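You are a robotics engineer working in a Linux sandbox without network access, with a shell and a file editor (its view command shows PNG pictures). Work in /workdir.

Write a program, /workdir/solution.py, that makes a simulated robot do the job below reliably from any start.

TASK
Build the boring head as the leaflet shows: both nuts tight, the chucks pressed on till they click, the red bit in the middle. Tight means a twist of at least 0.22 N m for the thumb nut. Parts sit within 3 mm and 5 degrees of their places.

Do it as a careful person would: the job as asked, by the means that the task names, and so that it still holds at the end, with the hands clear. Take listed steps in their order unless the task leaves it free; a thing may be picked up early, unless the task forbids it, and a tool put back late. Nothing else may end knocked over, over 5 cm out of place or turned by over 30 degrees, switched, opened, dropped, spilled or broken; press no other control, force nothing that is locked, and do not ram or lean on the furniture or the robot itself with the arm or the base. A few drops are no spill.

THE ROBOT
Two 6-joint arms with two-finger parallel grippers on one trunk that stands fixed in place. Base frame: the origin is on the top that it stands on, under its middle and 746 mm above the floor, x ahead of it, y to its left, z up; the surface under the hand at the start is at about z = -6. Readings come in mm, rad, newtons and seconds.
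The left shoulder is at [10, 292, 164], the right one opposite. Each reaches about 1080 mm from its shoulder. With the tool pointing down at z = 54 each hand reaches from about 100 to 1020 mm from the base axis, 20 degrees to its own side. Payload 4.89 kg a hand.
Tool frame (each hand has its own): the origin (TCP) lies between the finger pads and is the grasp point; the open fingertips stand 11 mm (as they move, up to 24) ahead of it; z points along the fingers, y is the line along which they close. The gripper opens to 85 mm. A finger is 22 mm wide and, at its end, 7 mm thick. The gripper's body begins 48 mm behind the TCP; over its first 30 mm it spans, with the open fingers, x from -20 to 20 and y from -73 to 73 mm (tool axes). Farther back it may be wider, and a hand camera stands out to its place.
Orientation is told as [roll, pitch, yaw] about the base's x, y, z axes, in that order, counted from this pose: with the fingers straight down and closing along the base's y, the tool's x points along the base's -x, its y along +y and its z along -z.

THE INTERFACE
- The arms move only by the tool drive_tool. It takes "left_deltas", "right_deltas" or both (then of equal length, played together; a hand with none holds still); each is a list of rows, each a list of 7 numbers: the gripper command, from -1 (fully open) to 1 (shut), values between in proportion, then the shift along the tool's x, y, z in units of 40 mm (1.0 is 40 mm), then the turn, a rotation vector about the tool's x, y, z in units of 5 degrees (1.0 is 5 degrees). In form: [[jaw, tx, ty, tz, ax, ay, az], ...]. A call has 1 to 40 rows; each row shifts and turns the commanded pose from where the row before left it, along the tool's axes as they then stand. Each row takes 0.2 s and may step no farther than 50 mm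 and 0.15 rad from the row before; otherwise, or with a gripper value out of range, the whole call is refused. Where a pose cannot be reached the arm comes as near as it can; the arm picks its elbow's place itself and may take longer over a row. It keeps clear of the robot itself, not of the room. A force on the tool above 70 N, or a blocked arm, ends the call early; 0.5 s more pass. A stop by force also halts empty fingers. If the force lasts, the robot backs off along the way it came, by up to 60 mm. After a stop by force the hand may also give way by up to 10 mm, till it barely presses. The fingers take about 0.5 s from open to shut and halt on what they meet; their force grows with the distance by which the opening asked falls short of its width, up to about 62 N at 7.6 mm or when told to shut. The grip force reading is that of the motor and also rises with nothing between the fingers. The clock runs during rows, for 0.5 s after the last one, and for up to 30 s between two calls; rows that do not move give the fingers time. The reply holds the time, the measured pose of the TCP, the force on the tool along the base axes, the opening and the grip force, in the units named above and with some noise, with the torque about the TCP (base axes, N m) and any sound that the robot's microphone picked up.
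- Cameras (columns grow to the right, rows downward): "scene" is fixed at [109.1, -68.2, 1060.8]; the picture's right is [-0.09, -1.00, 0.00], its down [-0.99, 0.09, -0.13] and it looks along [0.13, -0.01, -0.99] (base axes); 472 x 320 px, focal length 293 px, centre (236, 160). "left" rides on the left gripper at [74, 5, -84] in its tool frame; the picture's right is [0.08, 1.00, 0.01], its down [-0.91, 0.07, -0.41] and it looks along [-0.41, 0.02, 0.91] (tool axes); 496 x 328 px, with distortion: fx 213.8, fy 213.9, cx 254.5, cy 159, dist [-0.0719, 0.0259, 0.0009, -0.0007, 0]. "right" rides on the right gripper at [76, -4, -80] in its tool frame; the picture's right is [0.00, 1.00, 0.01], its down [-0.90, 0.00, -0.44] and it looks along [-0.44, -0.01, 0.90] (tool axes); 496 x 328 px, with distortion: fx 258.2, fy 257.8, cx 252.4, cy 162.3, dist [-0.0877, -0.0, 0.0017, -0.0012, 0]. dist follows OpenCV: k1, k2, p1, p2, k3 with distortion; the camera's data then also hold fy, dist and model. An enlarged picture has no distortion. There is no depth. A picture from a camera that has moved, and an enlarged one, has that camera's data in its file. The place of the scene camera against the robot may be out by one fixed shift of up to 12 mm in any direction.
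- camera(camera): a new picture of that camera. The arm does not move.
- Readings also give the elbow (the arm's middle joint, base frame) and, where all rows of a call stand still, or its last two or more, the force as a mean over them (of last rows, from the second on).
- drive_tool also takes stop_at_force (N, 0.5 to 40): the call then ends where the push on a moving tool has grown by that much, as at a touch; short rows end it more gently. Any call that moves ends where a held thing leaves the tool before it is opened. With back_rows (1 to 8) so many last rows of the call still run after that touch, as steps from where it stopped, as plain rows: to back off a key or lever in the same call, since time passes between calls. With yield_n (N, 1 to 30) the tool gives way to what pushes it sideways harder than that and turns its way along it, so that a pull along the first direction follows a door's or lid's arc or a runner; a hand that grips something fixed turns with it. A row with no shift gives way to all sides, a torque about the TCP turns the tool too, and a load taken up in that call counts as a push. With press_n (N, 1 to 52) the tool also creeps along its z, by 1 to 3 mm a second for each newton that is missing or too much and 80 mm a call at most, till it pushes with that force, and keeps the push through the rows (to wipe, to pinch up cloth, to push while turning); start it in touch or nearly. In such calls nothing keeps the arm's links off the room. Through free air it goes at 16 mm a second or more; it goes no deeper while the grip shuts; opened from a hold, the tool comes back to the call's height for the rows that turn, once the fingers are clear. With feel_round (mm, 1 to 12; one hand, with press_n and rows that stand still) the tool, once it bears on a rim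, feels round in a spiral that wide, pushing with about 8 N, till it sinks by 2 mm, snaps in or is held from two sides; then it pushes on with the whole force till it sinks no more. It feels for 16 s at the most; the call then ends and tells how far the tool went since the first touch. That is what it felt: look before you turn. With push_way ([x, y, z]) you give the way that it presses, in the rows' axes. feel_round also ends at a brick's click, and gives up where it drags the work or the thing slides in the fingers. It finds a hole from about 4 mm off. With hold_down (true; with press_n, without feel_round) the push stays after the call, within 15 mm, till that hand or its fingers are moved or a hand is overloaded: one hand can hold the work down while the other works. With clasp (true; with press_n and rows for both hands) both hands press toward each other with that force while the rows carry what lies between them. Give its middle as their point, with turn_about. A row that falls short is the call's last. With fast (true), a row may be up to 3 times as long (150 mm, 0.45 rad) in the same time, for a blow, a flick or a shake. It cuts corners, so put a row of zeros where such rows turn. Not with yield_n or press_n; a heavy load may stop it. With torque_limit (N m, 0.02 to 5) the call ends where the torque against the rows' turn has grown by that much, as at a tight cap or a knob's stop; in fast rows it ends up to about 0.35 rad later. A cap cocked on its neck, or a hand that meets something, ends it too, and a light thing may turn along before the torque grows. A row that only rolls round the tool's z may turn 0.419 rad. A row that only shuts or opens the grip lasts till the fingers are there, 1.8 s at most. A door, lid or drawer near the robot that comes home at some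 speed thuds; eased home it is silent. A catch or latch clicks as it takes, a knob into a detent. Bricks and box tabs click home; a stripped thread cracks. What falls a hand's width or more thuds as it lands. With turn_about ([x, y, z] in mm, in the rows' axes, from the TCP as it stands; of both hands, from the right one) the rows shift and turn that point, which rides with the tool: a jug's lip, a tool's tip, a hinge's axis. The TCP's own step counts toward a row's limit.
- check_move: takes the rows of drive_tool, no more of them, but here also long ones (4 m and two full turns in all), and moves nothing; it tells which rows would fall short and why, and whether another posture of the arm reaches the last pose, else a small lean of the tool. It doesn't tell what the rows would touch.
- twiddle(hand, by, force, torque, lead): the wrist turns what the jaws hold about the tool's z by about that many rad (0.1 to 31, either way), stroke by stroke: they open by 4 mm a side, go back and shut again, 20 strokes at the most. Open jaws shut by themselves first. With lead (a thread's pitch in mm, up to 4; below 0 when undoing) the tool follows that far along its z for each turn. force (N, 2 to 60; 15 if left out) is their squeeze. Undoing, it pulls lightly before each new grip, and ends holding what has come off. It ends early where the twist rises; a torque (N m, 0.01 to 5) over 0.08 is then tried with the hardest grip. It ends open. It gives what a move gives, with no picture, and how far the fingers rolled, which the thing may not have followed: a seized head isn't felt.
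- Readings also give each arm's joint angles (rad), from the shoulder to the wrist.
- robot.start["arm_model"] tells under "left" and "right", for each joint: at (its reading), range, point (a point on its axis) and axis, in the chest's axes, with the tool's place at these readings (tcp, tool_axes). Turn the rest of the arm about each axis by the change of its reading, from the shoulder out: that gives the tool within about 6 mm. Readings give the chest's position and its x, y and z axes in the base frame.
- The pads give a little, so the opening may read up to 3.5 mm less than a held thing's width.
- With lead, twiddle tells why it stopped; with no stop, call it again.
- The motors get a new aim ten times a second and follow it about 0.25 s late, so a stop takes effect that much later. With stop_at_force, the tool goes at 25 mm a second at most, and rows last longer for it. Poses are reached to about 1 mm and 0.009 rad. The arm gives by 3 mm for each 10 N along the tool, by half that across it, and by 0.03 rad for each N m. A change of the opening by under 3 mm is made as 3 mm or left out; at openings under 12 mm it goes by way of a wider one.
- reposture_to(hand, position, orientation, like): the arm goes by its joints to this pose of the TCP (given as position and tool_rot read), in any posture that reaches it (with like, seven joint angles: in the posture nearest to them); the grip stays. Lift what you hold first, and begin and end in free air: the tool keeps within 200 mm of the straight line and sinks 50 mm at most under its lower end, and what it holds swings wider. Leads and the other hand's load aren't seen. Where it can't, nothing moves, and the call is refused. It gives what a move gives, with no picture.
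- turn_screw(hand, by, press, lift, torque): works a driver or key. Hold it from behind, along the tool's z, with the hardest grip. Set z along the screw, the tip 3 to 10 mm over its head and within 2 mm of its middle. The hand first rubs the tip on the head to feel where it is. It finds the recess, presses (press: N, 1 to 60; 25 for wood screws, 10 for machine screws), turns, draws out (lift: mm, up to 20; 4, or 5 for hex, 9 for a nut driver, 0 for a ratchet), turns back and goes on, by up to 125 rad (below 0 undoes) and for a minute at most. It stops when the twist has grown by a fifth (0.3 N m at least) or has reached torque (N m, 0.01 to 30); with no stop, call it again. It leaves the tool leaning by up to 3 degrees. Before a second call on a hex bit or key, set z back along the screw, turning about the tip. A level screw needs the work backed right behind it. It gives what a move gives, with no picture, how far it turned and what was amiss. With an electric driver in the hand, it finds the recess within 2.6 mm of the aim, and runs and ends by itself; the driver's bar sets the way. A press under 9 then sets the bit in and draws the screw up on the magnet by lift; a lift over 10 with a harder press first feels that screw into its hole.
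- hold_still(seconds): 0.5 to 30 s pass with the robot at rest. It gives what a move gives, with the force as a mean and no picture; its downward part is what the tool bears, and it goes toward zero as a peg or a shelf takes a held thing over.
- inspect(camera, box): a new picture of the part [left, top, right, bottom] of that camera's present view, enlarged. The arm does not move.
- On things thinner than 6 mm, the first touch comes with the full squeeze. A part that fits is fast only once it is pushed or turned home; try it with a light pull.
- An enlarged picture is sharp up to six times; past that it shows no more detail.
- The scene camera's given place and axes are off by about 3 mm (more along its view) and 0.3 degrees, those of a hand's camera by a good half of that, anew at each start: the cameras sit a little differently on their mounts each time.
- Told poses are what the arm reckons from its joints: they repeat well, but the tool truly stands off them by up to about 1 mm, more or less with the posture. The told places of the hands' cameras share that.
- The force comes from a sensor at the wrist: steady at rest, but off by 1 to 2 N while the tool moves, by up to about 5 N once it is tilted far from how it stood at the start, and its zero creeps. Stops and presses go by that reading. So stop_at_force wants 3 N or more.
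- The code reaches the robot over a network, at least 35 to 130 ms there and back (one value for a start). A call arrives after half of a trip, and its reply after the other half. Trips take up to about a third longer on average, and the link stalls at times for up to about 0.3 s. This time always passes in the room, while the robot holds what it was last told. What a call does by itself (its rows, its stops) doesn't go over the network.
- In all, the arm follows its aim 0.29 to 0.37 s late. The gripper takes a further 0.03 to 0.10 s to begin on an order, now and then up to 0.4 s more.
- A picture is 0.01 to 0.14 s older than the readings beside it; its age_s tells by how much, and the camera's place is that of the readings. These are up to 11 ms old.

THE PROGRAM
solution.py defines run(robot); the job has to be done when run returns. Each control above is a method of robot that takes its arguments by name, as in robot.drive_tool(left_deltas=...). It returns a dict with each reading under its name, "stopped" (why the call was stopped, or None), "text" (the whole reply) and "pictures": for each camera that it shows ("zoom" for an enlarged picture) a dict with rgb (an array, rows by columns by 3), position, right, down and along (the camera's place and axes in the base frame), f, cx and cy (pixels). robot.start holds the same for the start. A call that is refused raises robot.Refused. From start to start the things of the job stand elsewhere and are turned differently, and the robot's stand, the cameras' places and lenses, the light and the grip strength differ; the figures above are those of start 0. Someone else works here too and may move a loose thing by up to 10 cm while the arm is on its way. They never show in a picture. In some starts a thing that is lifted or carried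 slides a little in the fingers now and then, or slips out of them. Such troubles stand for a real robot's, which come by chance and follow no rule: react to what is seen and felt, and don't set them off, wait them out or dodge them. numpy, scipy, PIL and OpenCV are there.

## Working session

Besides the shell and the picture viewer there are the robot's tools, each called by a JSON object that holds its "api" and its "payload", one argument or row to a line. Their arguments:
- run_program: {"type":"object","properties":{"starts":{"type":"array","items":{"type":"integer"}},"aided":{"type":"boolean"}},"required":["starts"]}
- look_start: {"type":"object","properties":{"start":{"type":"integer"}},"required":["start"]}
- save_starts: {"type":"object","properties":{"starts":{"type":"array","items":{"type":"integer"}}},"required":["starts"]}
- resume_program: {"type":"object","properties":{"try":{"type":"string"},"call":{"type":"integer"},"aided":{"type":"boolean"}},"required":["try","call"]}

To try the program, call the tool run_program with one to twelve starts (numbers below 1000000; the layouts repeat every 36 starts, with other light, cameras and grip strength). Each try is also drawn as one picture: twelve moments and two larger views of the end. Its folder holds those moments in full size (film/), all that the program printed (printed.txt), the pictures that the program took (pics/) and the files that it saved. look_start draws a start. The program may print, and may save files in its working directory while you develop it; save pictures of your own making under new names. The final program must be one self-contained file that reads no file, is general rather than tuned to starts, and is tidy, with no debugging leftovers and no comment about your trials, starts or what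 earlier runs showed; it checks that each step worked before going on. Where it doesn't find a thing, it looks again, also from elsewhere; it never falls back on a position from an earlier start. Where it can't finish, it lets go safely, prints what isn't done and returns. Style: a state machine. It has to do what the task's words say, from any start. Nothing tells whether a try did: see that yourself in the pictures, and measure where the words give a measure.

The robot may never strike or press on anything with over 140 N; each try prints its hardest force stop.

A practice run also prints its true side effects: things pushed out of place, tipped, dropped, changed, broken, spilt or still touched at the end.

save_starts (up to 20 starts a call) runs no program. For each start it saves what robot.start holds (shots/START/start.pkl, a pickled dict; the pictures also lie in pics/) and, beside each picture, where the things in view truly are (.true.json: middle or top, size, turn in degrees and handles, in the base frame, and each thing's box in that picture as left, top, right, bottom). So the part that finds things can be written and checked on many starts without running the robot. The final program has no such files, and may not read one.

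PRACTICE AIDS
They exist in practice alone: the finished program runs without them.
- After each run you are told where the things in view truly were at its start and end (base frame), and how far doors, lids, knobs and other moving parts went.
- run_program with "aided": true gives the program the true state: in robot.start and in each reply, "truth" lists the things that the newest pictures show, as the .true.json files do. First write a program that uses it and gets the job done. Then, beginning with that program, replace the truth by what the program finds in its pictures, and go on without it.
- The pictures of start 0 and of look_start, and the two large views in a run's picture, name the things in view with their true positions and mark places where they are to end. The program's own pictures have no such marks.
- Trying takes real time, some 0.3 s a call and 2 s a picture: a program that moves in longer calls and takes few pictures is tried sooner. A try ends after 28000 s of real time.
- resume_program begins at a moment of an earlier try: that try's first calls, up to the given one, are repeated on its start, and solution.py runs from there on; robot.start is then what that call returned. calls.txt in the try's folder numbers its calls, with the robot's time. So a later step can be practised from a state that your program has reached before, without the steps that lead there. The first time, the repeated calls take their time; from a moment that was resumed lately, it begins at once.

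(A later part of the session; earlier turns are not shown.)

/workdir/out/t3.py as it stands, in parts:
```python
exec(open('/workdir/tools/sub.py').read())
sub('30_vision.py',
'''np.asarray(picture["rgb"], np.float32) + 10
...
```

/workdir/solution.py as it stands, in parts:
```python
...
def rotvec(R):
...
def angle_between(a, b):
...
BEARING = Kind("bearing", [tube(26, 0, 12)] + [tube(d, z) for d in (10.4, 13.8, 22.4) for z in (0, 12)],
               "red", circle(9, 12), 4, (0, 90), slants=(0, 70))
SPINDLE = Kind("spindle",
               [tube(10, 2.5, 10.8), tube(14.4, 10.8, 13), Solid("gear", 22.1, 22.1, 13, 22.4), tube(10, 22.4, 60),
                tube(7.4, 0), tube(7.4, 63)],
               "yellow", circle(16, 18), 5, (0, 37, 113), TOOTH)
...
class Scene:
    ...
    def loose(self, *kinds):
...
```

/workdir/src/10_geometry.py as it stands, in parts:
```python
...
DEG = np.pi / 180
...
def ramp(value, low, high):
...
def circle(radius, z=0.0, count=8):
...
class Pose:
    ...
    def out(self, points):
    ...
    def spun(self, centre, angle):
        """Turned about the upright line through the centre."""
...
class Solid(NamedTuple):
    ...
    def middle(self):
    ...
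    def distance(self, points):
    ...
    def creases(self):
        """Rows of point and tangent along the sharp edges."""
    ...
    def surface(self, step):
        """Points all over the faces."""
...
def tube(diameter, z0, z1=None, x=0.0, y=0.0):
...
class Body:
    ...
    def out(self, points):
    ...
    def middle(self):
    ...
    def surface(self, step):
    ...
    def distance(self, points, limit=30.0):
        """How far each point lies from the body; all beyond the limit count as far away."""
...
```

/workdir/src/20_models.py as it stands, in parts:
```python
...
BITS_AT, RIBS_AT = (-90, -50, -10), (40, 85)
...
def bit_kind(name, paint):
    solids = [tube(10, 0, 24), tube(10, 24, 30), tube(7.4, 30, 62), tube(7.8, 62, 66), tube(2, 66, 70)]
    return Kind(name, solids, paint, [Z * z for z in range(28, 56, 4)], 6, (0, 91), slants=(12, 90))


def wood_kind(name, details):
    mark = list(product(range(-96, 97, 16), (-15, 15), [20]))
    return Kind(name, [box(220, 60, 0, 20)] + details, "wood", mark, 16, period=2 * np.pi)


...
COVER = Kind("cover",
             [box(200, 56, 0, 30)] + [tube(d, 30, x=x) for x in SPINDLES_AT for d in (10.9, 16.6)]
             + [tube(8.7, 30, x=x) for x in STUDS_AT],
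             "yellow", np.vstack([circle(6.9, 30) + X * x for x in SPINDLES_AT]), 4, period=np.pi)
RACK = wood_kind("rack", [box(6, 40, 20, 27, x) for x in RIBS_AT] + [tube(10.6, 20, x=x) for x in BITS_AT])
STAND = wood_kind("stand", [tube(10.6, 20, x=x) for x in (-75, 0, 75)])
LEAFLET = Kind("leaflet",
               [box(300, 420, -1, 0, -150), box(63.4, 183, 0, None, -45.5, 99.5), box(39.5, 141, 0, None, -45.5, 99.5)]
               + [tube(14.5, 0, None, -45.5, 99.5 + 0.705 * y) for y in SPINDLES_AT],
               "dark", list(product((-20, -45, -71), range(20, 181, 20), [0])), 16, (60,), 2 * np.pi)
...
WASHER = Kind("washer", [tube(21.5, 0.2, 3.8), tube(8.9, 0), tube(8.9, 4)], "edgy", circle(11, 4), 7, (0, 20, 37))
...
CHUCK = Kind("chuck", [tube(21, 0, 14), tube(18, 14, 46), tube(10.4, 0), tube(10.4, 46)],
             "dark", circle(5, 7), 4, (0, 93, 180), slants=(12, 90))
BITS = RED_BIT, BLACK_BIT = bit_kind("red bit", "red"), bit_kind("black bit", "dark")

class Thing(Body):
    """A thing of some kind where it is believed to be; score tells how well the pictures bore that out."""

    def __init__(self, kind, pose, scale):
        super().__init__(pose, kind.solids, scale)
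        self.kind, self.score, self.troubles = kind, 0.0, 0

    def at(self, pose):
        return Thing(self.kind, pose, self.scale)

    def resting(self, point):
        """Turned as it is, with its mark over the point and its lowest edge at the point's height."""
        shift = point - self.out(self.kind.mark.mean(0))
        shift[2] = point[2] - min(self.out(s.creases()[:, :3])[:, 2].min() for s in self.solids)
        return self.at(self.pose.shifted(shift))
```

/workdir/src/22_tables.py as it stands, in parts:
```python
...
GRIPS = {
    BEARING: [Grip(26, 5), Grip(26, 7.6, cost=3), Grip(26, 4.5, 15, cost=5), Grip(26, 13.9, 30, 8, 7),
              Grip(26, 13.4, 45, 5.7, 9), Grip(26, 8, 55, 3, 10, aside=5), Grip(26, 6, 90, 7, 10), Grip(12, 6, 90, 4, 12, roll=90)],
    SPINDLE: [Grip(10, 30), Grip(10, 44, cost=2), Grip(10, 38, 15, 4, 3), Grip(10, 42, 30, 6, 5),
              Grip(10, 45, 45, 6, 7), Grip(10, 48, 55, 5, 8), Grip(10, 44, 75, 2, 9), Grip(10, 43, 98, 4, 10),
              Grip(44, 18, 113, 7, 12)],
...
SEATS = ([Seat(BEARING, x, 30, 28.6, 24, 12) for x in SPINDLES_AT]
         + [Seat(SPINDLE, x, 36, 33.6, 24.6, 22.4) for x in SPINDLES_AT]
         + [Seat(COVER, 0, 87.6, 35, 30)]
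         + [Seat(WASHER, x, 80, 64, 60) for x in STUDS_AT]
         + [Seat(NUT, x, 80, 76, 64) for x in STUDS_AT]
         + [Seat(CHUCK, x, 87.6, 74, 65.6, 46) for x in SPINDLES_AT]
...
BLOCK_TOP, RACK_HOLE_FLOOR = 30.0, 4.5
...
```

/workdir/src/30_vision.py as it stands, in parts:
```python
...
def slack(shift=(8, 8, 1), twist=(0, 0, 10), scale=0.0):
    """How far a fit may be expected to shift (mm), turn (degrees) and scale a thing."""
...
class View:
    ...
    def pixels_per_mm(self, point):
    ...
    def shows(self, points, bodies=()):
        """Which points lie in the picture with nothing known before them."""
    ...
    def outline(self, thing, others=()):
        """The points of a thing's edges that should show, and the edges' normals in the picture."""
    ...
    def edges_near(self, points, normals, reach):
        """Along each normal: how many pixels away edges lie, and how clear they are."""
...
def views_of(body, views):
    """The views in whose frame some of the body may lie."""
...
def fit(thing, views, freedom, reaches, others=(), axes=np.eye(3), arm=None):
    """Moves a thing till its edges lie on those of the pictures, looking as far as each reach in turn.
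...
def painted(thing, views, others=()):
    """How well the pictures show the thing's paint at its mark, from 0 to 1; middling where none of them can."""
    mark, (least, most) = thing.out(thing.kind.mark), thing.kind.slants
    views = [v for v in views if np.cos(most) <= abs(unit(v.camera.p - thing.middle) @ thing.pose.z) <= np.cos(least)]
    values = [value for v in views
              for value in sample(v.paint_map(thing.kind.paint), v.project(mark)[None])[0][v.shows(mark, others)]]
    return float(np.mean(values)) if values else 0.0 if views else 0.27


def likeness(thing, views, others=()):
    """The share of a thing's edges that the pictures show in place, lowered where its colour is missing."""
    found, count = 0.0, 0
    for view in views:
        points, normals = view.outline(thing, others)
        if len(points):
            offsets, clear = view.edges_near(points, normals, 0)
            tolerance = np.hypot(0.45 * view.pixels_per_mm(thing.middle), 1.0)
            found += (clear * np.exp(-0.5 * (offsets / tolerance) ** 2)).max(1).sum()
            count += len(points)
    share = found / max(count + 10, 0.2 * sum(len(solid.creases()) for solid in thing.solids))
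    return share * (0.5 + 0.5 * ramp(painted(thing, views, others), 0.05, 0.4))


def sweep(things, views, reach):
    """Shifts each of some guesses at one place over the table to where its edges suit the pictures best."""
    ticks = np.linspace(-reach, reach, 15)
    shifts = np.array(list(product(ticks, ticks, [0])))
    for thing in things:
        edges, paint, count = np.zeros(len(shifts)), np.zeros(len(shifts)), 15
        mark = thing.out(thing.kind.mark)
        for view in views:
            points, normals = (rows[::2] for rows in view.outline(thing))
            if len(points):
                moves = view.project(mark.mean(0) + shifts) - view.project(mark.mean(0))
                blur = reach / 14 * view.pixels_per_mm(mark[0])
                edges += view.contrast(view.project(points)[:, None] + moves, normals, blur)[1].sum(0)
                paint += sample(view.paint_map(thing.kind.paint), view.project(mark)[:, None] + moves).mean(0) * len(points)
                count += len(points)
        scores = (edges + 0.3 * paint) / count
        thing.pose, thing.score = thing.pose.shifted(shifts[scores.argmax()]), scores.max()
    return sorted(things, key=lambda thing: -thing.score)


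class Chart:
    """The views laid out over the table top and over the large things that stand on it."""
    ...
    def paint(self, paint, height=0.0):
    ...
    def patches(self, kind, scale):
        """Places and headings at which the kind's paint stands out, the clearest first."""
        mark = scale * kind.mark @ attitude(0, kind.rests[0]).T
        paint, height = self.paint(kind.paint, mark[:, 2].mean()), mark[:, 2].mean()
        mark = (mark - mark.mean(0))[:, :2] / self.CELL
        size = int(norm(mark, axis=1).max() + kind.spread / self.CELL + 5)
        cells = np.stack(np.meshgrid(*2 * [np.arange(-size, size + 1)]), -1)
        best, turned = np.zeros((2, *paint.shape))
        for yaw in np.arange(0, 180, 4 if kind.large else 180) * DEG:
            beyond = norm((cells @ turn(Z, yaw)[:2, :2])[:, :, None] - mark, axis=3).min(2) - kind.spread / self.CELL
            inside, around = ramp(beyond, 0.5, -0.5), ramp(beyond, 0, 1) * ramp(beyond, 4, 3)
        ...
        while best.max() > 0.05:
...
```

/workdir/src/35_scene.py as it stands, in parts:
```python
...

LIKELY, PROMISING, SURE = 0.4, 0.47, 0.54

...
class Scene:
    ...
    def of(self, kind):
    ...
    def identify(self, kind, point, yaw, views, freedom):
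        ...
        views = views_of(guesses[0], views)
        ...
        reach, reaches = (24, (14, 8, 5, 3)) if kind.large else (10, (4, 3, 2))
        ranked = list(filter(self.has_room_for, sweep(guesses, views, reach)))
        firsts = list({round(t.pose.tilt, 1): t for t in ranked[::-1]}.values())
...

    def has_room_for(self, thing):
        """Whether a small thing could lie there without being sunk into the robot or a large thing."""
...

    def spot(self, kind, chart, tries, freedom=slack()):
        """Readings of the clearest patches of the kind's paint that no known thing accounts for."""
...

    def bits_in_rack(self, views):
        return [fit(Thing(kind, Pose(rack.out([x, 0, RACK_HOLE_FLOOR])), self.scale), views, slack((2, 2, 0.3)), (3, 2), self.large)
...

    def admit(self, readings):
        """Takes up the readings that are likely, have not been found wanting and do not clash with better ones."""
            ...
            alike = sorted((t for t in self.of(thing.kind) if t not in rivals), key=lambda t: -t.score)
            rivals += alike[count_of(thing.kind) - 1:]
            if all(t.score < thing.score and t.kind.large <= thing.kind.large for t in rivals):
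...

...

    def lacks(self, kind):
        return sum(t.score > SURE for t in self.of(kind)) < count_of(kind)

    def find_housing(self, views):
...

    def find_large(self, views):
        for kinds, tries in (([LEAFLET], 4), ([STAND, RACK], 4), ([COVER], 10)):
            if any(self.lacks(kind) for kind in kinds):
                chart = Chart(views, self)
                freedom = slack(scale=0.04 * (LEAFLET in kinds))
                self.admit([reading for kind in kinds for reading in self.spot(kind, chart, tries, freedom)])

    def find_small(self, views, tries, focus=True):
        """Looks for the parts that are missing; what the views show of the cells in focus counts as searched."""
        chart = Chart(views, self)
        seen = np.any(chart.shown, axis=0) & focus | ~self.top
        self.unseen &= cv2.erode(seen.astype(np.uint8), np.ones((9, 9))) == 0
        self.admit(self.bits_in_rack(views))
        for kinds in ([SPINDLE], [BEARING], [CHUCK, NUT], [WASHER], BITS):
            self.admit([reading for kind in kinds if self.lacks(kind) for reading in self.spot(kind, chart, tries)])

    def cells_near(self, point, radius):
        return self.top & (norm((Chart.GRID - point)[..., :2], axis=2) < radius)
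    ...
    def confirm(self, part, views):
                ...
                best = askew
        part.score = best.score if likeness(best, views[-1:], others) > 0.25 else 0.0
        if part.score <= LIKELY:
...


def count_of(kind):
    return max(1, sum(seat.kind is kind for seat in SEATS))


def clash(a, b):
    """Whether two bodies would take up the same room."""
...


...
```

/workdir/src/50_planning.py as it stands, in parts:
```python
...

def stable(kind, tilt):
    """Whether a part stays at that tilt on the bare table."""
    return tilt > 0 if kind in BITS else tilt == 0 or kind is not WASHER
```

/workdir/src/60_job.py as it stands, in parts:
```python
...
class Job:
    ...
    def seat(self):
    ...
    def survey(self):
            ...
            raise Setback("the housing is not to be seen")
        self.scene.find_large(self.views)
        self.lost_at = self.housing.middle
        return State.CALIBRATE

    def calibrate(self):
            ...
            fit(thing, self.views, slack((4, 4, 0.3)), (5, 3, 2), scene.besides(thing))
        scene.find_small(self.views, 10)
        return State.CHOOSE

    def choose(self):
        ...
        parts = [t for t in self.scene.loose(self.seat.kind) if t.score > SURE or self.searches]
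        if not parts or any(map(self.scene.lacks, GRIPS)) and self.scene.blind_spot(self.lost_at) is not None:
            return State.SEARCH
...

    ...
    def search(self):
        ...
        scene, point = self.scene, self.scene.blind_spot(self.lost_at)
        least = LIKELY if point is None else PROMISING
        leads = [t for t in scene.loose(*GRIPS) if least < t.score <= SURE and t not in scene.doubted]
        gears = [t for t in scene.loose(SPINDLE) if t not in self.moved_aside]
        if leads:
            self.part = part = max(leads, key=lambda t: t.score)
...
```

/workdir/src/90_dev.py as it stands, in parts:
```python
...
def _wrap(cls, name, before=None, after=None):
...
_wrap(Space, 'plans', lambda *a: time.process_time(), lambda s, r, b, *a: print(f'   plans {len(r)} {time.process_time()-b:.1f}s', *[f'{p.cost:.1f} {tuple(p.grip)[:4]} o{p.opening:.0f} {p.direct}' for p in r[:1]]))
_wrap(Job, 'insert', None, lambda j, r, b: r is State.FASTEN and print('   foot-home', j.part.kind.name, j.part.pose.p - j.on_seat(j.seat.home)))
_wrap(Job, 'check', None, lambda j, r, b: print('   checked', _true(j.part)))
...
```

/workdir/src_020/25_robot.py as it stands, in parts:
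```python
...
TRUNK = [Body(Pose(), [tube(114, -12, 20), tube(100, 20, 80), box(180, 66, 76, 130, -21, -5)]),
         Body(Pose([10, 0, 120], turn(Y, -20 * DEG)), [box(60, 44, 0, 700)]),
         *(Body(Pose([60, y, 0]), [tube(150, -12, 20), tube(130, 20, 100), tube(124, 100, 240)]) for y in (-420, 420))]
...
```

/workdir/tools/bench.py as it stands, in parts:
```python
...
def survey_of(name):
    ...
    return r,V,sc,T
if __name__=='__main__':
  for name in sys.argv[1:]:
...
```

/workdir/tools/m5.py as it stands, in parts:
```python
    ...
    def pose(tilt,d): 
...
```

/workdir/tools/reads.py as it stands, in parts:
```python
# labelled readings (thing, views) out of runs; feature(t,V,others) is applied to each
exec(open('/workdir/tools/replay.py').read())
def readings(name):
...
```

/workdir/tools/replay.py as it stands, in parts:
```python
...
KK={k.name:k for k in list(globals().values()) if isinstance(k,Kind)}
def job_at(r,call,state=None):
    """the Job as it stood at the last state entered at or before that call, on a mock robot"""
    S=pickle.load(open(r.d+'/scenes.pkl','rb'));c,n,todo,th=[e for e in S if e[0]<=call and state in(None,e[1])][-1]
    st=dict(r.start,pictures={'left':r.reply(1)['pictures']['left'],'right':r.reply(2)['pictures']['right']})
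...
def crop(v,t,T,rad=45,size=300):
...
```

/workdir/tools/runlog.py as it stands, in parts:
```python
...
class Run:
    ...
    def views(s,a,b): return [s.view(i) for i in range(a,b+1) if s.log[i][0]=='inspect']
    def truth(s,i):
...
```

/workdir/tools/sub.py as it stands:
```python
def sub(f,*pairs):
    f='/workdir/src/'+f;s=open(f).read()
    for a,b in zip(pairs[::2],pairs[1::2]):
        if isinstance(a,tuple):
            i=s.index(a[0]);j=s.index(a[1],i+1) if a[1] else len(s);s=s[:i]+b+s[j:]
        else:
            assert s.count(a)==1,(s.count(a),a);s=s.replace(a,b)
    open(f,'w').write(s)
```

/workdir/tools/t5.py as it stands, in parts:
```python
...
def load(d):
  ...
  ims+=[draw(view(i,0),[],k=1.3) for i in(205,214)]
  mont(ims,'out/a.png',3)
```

```bash
cd /workdir; export OMP_NUM_THREADS=1 OPENBLAS_NUM_THREADS=1; cat > /tmp/e.py <<'E'
exec(open('/workdir/tools/sub.py').read())
sub('30_vision.py','if views else 0.27','if views else 0.36',
 ('def likeness(','def sweep('),'''def balance(normals, weights):
    """The weight of some edges, which counts in full only if they run in all directions alike."""
    return 2 * np.sqrt(abs(np.linalg.det(normals.T * weights @ normals)))


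def likeness(thing, views, others=()):
    """The share of a thing's edges that the pictures show in place, lowered where its colour is missing."""
    found, expected, count = 0.0, 1e-6, 0
    for view in views:
        points, normals = view.outline(thing, others)
        if len(points):
            offsets, clear = view.edges_near(points, normals, 0)
            tolerance = np.hypot(0.45 * view.pixels_per_mm(thing.middle), 1.0)
            found += balance(normals, (clear * np.exp(-0.5 * (offsets / tolerance) ** 2)).max(1))
            expected += balance(normals, 1)
            count += len(points)
    enough = max(count + 10, 0.2 * sum(len(solid.creases()) for solid in thing.solids))
    return found / expected * count / enough * (0.5 + 0.5 * ramp(painted(thing, views, others), 0.05, 0.4))


''')
sub('20_models.py','(0, 93, 180), slants=(12, 90))','(0, 93, 180), slants=(40, 90))')
E
python3 /tmp/e.py; grep -o "rack 0[^;]*\|stand 0[^;]*" runs/021_start13/printed.txt | cut -c1-60; cat > /tmp/a.py <<'E'
exec(open('/workdir/tools/bench.py').read().replace("__name__=='__main__'","0"))
r,V,sc,T=survey_of('021_start13');f=lambda t:f'{t.kind.name} {t.score:.2f} {t.middle.round()} y{t.pose.yaw/DEG:.0f}'
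print([f(t) for t in sc.things])
ch=Chart(V,sc);print([(p.round(),round(y/DEG)) for p,y in islice(ch.patches(RACK,sc.scale),6)])
j=job_at(r,900);rk=j.scene.of(RACK)[0];W=views_of(rk,V);print(len(W))
ims=[crop(v,rk,[rk],130,400) for v in W[:5]]+[cv2.resize(cv2.cvtColor((ch.paint('wood',20)*255).astype(np.uint8),8),(400,400))]
while len(ims)%3:ims.append(0*ims[0])
cv2.imwrite('out/a.png',np.vstack([np.hstack(ims[i:i+3]) for i in range(0,len(ims),3)]))
E
python3 /tmp/a.py
```

```text
stand 0.79 [355.3 183.5   5.8] t0 y91 moved [1.7 3.4 0.6]
stand 0.79 [355.3 183.5   5.8] t0 y91
['housing 1.00 [312. -88.  34.] y91', 'leaflet 0.80 [622. -83. 129.] y171', 'stand 0.79 [355. 183.   6.] y-89', 'rack 0.54 [ 368. -356.   10.] y91', 'cover 0.76 [442. -70.  11.] y91']
[(array([ 369., -348.,   35.]), 92), (array([354., 183.,  34.]), 92), (array([357., 147.,  34.]), 92), (array([ 369., -387.,   35.]), 92), (array([ 366., -312.,   35.]), 92), (array([351., 219.,  34.]), 92)]
7
```

View /workdir/out/a.png

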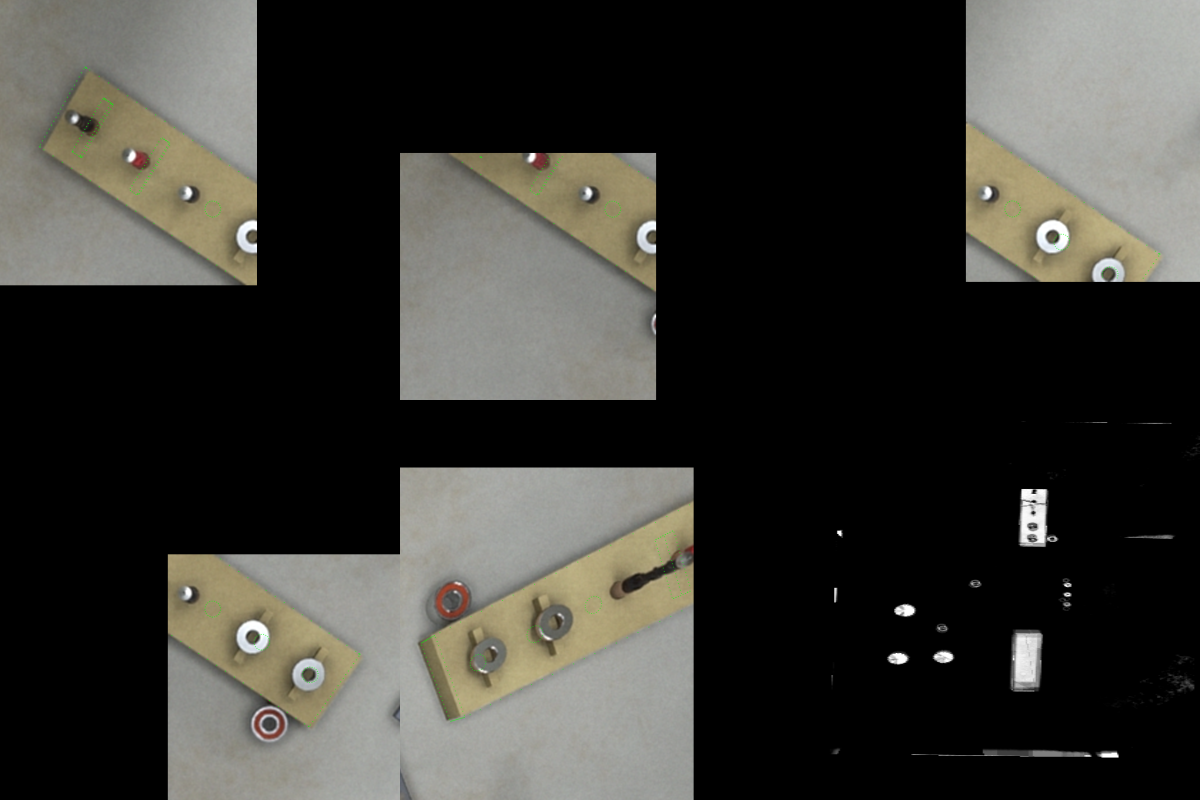

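```bash
cd /workdir; export OMP_NUM_THREADS=1 OPENBLAS_NUM_THREADS=1; cat > /tmp/e.py <<'E'
exec(open('/workdir/tools/sub.py').read())
sub('20_models.py','6, (0, 91), slants=(12, 90))','6, (91,), slants=(12, 90))',
 '"wood", mark, 16, period=2 * np.pi)','"wood", mark, 16, period=np.pi)',
 'STAND = wood_kind("stand", [tube(10.6, 20, x=x) for x in (-75, 0, 75)])','BOARD = wood_kind("board", [])',
 'class Thing(Body):','''def stable(kind, tilt):
    """Whether a part stays at that tilt on the bare table."""
    upright = tilt < 10 * DEG
    return not upright if kind in BITS else upright or kind is not WASHER


class Thing(Body):''')
sub('50_planning.py',('def stable(',None),'')
sub('30_vision.py','4 if kind.large else 180)','4 if kind.large else 45)')
s=open('/workdir/src/35_scene.py').read().replace('self.has_room_for','self.is_possible').replace('count_of(thing.kind)','self.count(thing.kind)');open('/workdir/src/35_scene.py','w').write(s)
sub('35_scene.py',('    def has_room_for(','    def spot('),'''    def is_possible(self, thing):
        """Whether a small thing could lie there: not sunk into the robot or a large thing, and propped if it leans."""
        if thing.kind.large:
            return True
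        gaps = np.array([body.distance(thing.surface(5)) for body in TRUNK + self.large])
        return np.mean(gaps < -2.5, axis=1).max() < 0.12 and (stable(thing.kind, thing.pose.tilt) or gaps.min() < 4)

''',
 ('    def bits_in_rack(','    def admit('),'''    def bits_in(self, rack, views):
        """Readings of a red and of a black bit in each of the rack's holes."""
        bits = [Thing(kind, Pose(rack.out([x, 0, RACK_HOLE_FLOOR])), self.scale) for x in BITS_AT for kind in BITS]
        return [fit(bit, views, slack((2, 2, 0.3)), (3, 2), self.large) for bit in bits]

''',
 '''    def lacks(self, kind):
        return sum(t.score > SURE for t in self.of(kind)) < count_of(kind)
''','''    def count(self, kind):
        """How many things of the kind there are in all."""
        return 2 - len(self.of(RACK)) if kind is BOARD else max(1, sum(seat.kind is kind for seat in SEATS))

    def lacks(self, kind):
        return sum(t.score > SURE for t in self.of(kind)) < self.count(kind)
''',
 ('    def find_large(','    def find_small('),'''    def find_large(self, views):
        for kind, tries in ((LEAFLET, 4), (BOARD, 4), (COVER, 10)):
            if self.lacks(kind):
                self.admit(self.spot(kind, Chart(views, self), tries, slack(scale=0.04 * (kind is LEAFLET))))

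    def find_rack(self, views):
        """Takes that board for the rack, and that way round, at whose holes bits are seen."""
        def evidence(rack):
            return np.mean(sorted(bit.score for bit in self.bits_in(rack, views))[-3:])

        racks = [Thing(RACK, t.pose.spun(t.middle, angle), self.scale) for t in self.of(BOARD) for angle in (0, np.pi)]
        rack = max(racks, key=evidence, default=None)
        if rack and evidence(rack) > LIKELY:
            rack.score = 1.0
            self.admit([rack])

''',
 '''        self.admit(self.bits_in_rack(views))
''','''        if self.lacks(RACK):
            self.find_rack(views)
        self.admit([bit for rack in self.of(RACK) for bit in self.bits_in(rack, views)])
''',
 ('def count_of(','def clash('),'')
sub('60_job.py','        scene.find_small(self.views, 10)','        scene.find_large(self.views)\n        scene.find_small(self.views, 10)',
 'any(map(self.scene.lacks, GRIPS))','any(map(self.scene.lacks, [*GRIPS, BOARD]))')
E
python3 /tmp/e.py; sed -i "s/^def job_at/KK['stand']=BOARD\ndef job_at/" tools/replay.py; cat > /tmp/a.py <<'E'
exec(open('/workdir/tools/bench.py').read().replace("__name__=='__main__'","0"))
for n in sys.argv[1:]:
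    r,V,sc,T=survey_of(n)
    print(n,[(t.middle[1].round(),round(t.score,2),[round(float(np.mean(sorted(b.score for b in sc.bits_in(Thing(RACK,t.pose.spun(t.middle,a),sc.scale),V))[-3:])),2) for a in (0,np.pi)]) for t in sc.of(BOARD)],[(t.kind.name,round(t.score,2)) for t in sc.things if t.kind in (LEAFLET,COVER)],flush=True)
E
(python3 /tmp/a.py 021_start{2,3,6,7,10,11} 020_start{1,5} > /tmp/o1 & python3 /tmp/a.py 021_start{13,14,15,16,17,18} 020_start{8,12,19} >/tmp/o2; wait); cat /tmp/o1 /tmp/o2 | sed 's/np.float64//g'
```

```text
021_start2 [((274.0), (0.8), [0.12, 0.09]), ((-260.0), (0.76), [0.57, 0.2])] [('leaflet', (0.78)), ('cover', (0.85))]
021_start3 [((271.0), (0.82), [0.12, 0.07]), ((-268.0), (0.77), [0.55, 0.16])] [('leaflet', (0.72)), ('cover', (0.7))]
021_start6 [((-237.0), (0.65), [0.49, 0.13]), ((300.0), (0.64), [0.07, 0.06])] [('leaflet', (0.72)), ('cover', (0.64))]
021_start7 [((252.0), (0.76), [0.08, 0.06]), ((-281.0), (0.76), [0.62, 0.13])] [('leaflet', (0.77)), ('cover', (0.78))]
021_start10 [((299.0), (0.74), [0.07, 0.05]), ((-229.0), (0.71), [0.49, 0.19])] [('leaflet', (0.8)), ('cover', (0.77))]
021_start11 [((255.0), (0.84), [0.07, 0.07]), ((-282.0), (0.83), [0.59, 0.14])] [('leaflet', (0.85)), ('cover', (0.86))]
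020_start1 [((-253.0), (0.83), [0.58, 0.14]), ((277.0), (0.81), [0.05, 0.02])] [('leaflet', (0.82)), ('cover', (0.83))]
020_start5 [((-305.0), (0.79), [0.54, 0.14]), ((234.0), (0.71), [0.09, 0.09])] [('leaflet', (0.74)), ('cover', (0.73))]
021_start13 [((183.0), (0.75), [0.08, 0.07]), ((-357.0), (0.67), [0.52, 0.19])] [('leaflet', (0.8)), ('cover', (0.76))]
021_start14 [((294.0), (0.77), [0.08, 0.06]), ((-234.0), (0.73), [0.53, 0.15])] [('leaflet', (0.79)), ('cover', (0.72))]
021_start15 [((203.0), (0.79), [0.09, 0.09]), ((-338.0), (0.63), [0.46, 0.17])] [('leaflet', (0.76)), ('cover', (0.63))]
021_start16 [((254.0), (0.83), [0.1, 0.06]), ((-278.0), (0.78), [0.52, 0.11])] [('leaflet', (0.79)), ('cover', (0.79))]
021_start17 [((153.0), (0.76), [0.07, 0.07]), ((-386.0), (0.73), [0.6, 0.16])] [('leaflet', (0.84)), ('cover', (0.74))]
021_start18 [((255.0), (0.75), [0.11, 0.08]), ((-269.0), (0.72), [0.55, 0.16])] [('leaflet', (0.78)), ('cover', (0.75))]
020_start8 [((296.0), (0.71), [0.11, 0.05]), ((-244.0), (0.7), [0.53, 0.15])] [('leaflet', (0.82)), ('cover', (0.77))]
020_start12 [((257.0), (0.77), [0.08, 0.04]), ((-273.0), (0.73), [0.54, 0.13])] [('leaflet', (0.76)), ('cover', (0.74))]
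020_start19 [((103.0), (0.72), [0.04, 0.06]), ((-435.0), (0.7), [0.54, 0.11])] [('leaflet', (0.81)), ('cover', (0.66))]
```

```bash
cd /workdir; export OMP_NUM_THREADS=1 OPENBLAS_NUM_THREADS=1; cat > /tmp/e.py <<'E'
exec(open('/workdir/tools/sub.py').read())
sub('35_scene.py','evidence(rack) > LIKELY','evidence(rack) > FAINT','LIKELY, PROMISING, SURE = 0.4, 0.47, 0.54','FAINT, LIKELY, PROMISING, SURE = 0.28, 0.4, 0.47, 0.54','others) > 0.25 else','others) > FAINT else')
E
python3 /tmp/e.py; cat > tools/refind.py <<'E'
# in every search step of a run: which truly visible loose parts would be found if they were missing
exec(open('/workdir/tools/replay.py').read())
name,lo,hi=sys.argv[1],int(sys.argv[2]),int(sys.argv[3]);kinds=[KK[k] for k in sys.argv[4].split(',')]
r=Run(name);S=pickle.load(open(r.d+'/scenes.pkl','rb'))
for a,b in zip(S,S[1:]):
    if a[1]!='SEARCH' or not lo<=a[0]<=hi or sum(e[0]=='inspect' for e in r.log[a[0]+1:b[0]+1])!=4: continue
    V=r.views(a[0]+1,b[0]);sc=job_at(r,a[0]).scene;T=[]
    for i in range(a[0],b[0]+1): T+=[t for t in r.truth(i) if t.kind in kinds and not any(norm(u.middle-t.middle)<9 for u in T+sc.seated)]
    T=[t for t in T if any(v.shows(t.middle+circle(25)+12*Z,sc.large).all() for v in V)]
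    if not T: continue
    sc.things=[t for t in sc.things if t in sc.seated or t.kind not in kinds and t.score>SURE];ch=Chart(V,sc);out=[]
    for k in {t.kind for t in T}:
        P=list(islice(ch.patches(k,sc.scale),60));R=sc.spot(k,ch,16)
        for t in T:
            if t.kind is k: out.append(f"{k.name} t{t.pose.tilt/DEG:.0f} {t.middle[:2].round()} rank {next((i for i,(p,_) in enumerate(P) if norm((p-t.out(k.mark.mean(0)))[:2])<12),None)} score {max([u.score for u in R if norm(u.middle-t.middle)<7],default=0):.2f};")
        out.append(f"false {[round(float(u.score),2) for u in R if u.score>LIKELY and not any(norm(u.middle-t.middle)<9 for t in T)]}")
    print(a[0],*out,flush=True)
E
(python3 tools/refind.py 021_start13 778 1200 chuck > /tmp/o1 & python3 tools/refind.py 021_start17 630 1100 chuck >/tmp/o2; wait); cat /tmp/o1 /tmp/o2
```

```text
778 chuck t93 [ 231. -266.] rank 2 score 0.65; chuck t0 [196. -66.] rank 19 score 0.00; false [0.63, 0.5]
792 chuck t93 [ 231. -266.] rank 0 score 0.63; false [0.59]
808 chuck t93 [ 231. -266.] rank 2 score 0.64; chuck t93 [437. 148.] rank 0 score 0.64; chuck t0 [196. -66.] rank 5 score 0.72; false [0.42, 0.56]
814 chuck t93 [ 231. -266.] rank 0 score 0.57; false [0.5, 0.44]
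842 chuck t93 [437. 148.] rank 1 score 0.59; false [0.41, 0.41]
886 chuck t93 [437. 148.] rank 0 score 0.68; false [0.48]
908 chuck t93 [ 231. -266.] rank 1 score 0.60; false [0.52, 0.43]
934 chuck t93 [437. 148.] rank 0 score 0.67; false [0.52, 0.5]
940 chuck t93 [ 231. -266.] rank 0 score 0.61; false [0.43, 0.42]
946 chuck t93 [437. 148.] rank 0 score 0.67; false [0.44, 0.41, 0.43]
975 chuck t93 [437. 148.] rank 1 score 0.55; false []
991 chuck t93 [ 231. -266.] rank 1 score 0.61; false [0.42, 0.45, 0.43, 0.44]
1027 chuck t93 [437. 148.] rank 0 score 0.66; false []
1112 chuck t93 [ 231. -266.] rank 0 score 0.56; chuck t0 [196. -66.] rank 2 score 0.72; false [0.47]
1118 chuck t93 [ 231. -266.] rank 1 score 0.49; false [0.46, 0.52]
1124 chuck t0 [196. -66.] rank 12 score 0.49; false [0.42, 0.5]
1136 chuck t0 [196. -66.] rank 2 score 0.74; false []
1154 chuck t93 [ 231. -266.] rank 0 score 0.69; false []
1160 chuck t93 [437. 148.] rank 1 score 0.45; false []
1176 chuck t0 [196. -66.] rank 0 score 0.65; false [0.47]
633 chuck t92 [ 184. -130.] rank 41 score 0.75; chuck t93 [ 371. -366.] rank 14 score 0.76; false []
639 chuck t92 [ 184. -130.] rank 27 score 0.71; false [0.44, 0.68, 0.43, 0.42]
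674 chuck t92 [ 473. -234.] rank 33 score 0.41; false [0.71, 0.71]
680 chuck t0 [ 383. -194.] rank 2 score 0.69; false [0.45, 0.45]
686 chuck t0 [ 383. -194.] rank 2 score 0.73; chuck t92 [ 473. -234.] rank 40 score 0.69; false [0.58]
846 chuck t0 [ 383. -194.] rank 13 score 0.72; chuck t92 [ 400. -202.] rank 44 score 0.58; chuck t0 [ 383. -106.] rank 18 score 0.00; false []
860 chuck t0 [ 383. -194.] rank 28 score 0.00; chuck t92 [ 400. -202.] rank None score 0.53; false [0.74]
869 chuck t0 [ 383. -194.] rank 22 score 0.00; chuck t92 [ 400. -202.] rank None score 0.57; chuck t0 [ 383. -106.] rank 20 score 0.39; false [0.4]
887 chuck t0 [ 383. -194.] rank 14 score 0.66; chuck t0 [ 383. -106.] rank 3 score 0.76; false [0.41, 0.53, 0.54, 0.41]
901 chuck t0 [ 383. -194.] rank 5 score 0.63; chuck t92 [ 400. -202.] rank 54 score 0.65; chuck t0 [ 383. -106.] rank 0 score 0.74; false [0.62, 0.42]
926 chuck t0 [ 383. -194.] rank 0 score 0.64; chuck t92 [ 400. -202.] rank None score 0.57; false [0.43, 0.48, 0.42, 0.45]
938 chuck t0 [ 383. -194.] rank 45 score 0.00; chuck t92 [ 400. -202.] rank 59 score 0.60; chuck t0 [ 383. -106.] rank 15 score 0.70; false [0.45]
944 chuck t0 [ 383. -106.] rank 24 score 0.00; false [0.57, 0.45, 0.47, 0.41]
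950 chuck t0 [ 383. -194.] rank 56 score 0.00; chuck t92 [ 400. -202.] rank None score 0.00; chuck t0 [ 383. -106.] rank 4 score 0.74; false [0.42]
956 chuck t0 [ 383. -194.] rank 4 score 0.61; chuck t92 [ 400. -202.] rank None score 0.71; chuck t0 [ 383. -106.] rank 0 score 0.74; false [0.42]
984 chuck t0 [ 383. -194.] rank 3 score 0.65; chuck t0 [ 383. -106.] rank 0 score 0.73; false [0.64, 0.45, 0.41, 0.64]
990 chuck t0 [ 383. -194.] rank 25 score 0.00; chuck t92 [ 400. -202.] rank None score 0.00; chuck t0 [ 383. -106.] rank 19 score 0.34; false []
1002 chuck t0 [ 383. -194.] rank 8 score 0.64; chuck t92 [ 400. -202.] rank 32 score 0.62; chuck t0 [ 383. -106.] rank 0 score 0.71; false [0.49]
1016 chuck t0 [ 383. -194.] rank 3 score 0.59; chuck t92 [ 400. -202.] rank None score 0.71; false [0.43, 0.51, 0.52, 0.41]
1030 chuck t0 [ 383. -106.] rank 0 score 0.73; false [0.43, 0.5, 0.44, 0.41]
1036 chuck t0 [ 383. -194.] rank 3 score 0.58; chuck t92 [ 400. -202.] rank 18 score 0.62; false []
1062 chuck t0 [ 383. -106.] rank 3 score 0.73; false [0.62]
1080 chuck t0 [ 383. -194.] rank 8 score 0.60; chuck t92 [ 400. -202.] rank 17 score 0.69; chuck t0 [ 383. -106.] rank 1 score 0.71; false [0.45]
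```

```bash
cd /workdir; export OMP_NUM_THREADS=1 OPENBLAS_NUM_THREADS=1; cat > /tmp/e.py <<'E'
exec(open('/workdir/tools/sub.py').read())
sub('60_job.py','''        least = LIKELY if point is None else PROMISING
        leads = [t for t in scene.loose(*GRIPS) if least < t.score <= SURE and t not in scene.doubted]
        gears = [t for t in scene.loose(SPINDLE) if t not in self.moved_aside]
''','''        gears = [t for t in scene.loose(SPINDLE) if t not in self.moved_aside and scene.lacks(BEARING)]
        least = LIKELY if point is None and not gears else PROMISING
        leads = [t for t in scene.loose(*GRIPS) if least < t.score <= SURE and t not in scene.doubted]
''')
sub('90_dev.py',"_wrap(Job, 'insert', None,","""_wrap(Job, 'pick', lambda j: print(f'   PLAN {j.plan.cost:.0f} {tuple(j.plan.grip)[:4]} o{j.plan.opening:.0f} lean{angle_between(j.plan.tool.z, -Z)/DEG:.0f} skew{norm(rotvec((j.plan.tool*j.plan.load.hold).R@j.part.pose.R.T))/DEG:.0f}'))
_wrap(Job, 'insert', None,""")
E
python3 /tmp/e.py; sed -i "s/plans \\\\d+ \\\\S+ (/(?:plans \\\\d+ \\\\S+|PLAN) (/" tools/grips.py; grep -n "plans" tools/grips.py; sh tools/build.sh; python3 -m pyflakes solution.py 2>&1 | head; cat > tools/sum.sh <<'E'
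cd /workdir; n=${1:-$(ls runs | tail -1 | cut -d_ -f1)}; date; for d in runs/${n}_*; do echo "== $d seated $(grep -c 'is seated' $d/printed.txt) doubts $(grep -c '^DOUBT' $d/printed.txt) searches $(grep -c '>SEARCH' $d/printed.txt) $(grep END $d/printed.txt)"; grep -E "^[A-Z_]+: |^[A-Za-z]*Error|passed its limit|crack|leant" $d/printed.txt | grep -vE "^DOUBT: .* 0\.[0-4]. \[" | cut -c1-150 | uniq -c | sed 's/^ *//'; done
E
```

```text
6:        m=re.search(r'(?:plans \d+ \S+|PLAN) (\S+) (\(.*?\))',l)
1819 solution.py
python3.13: No module named pyflakes
```

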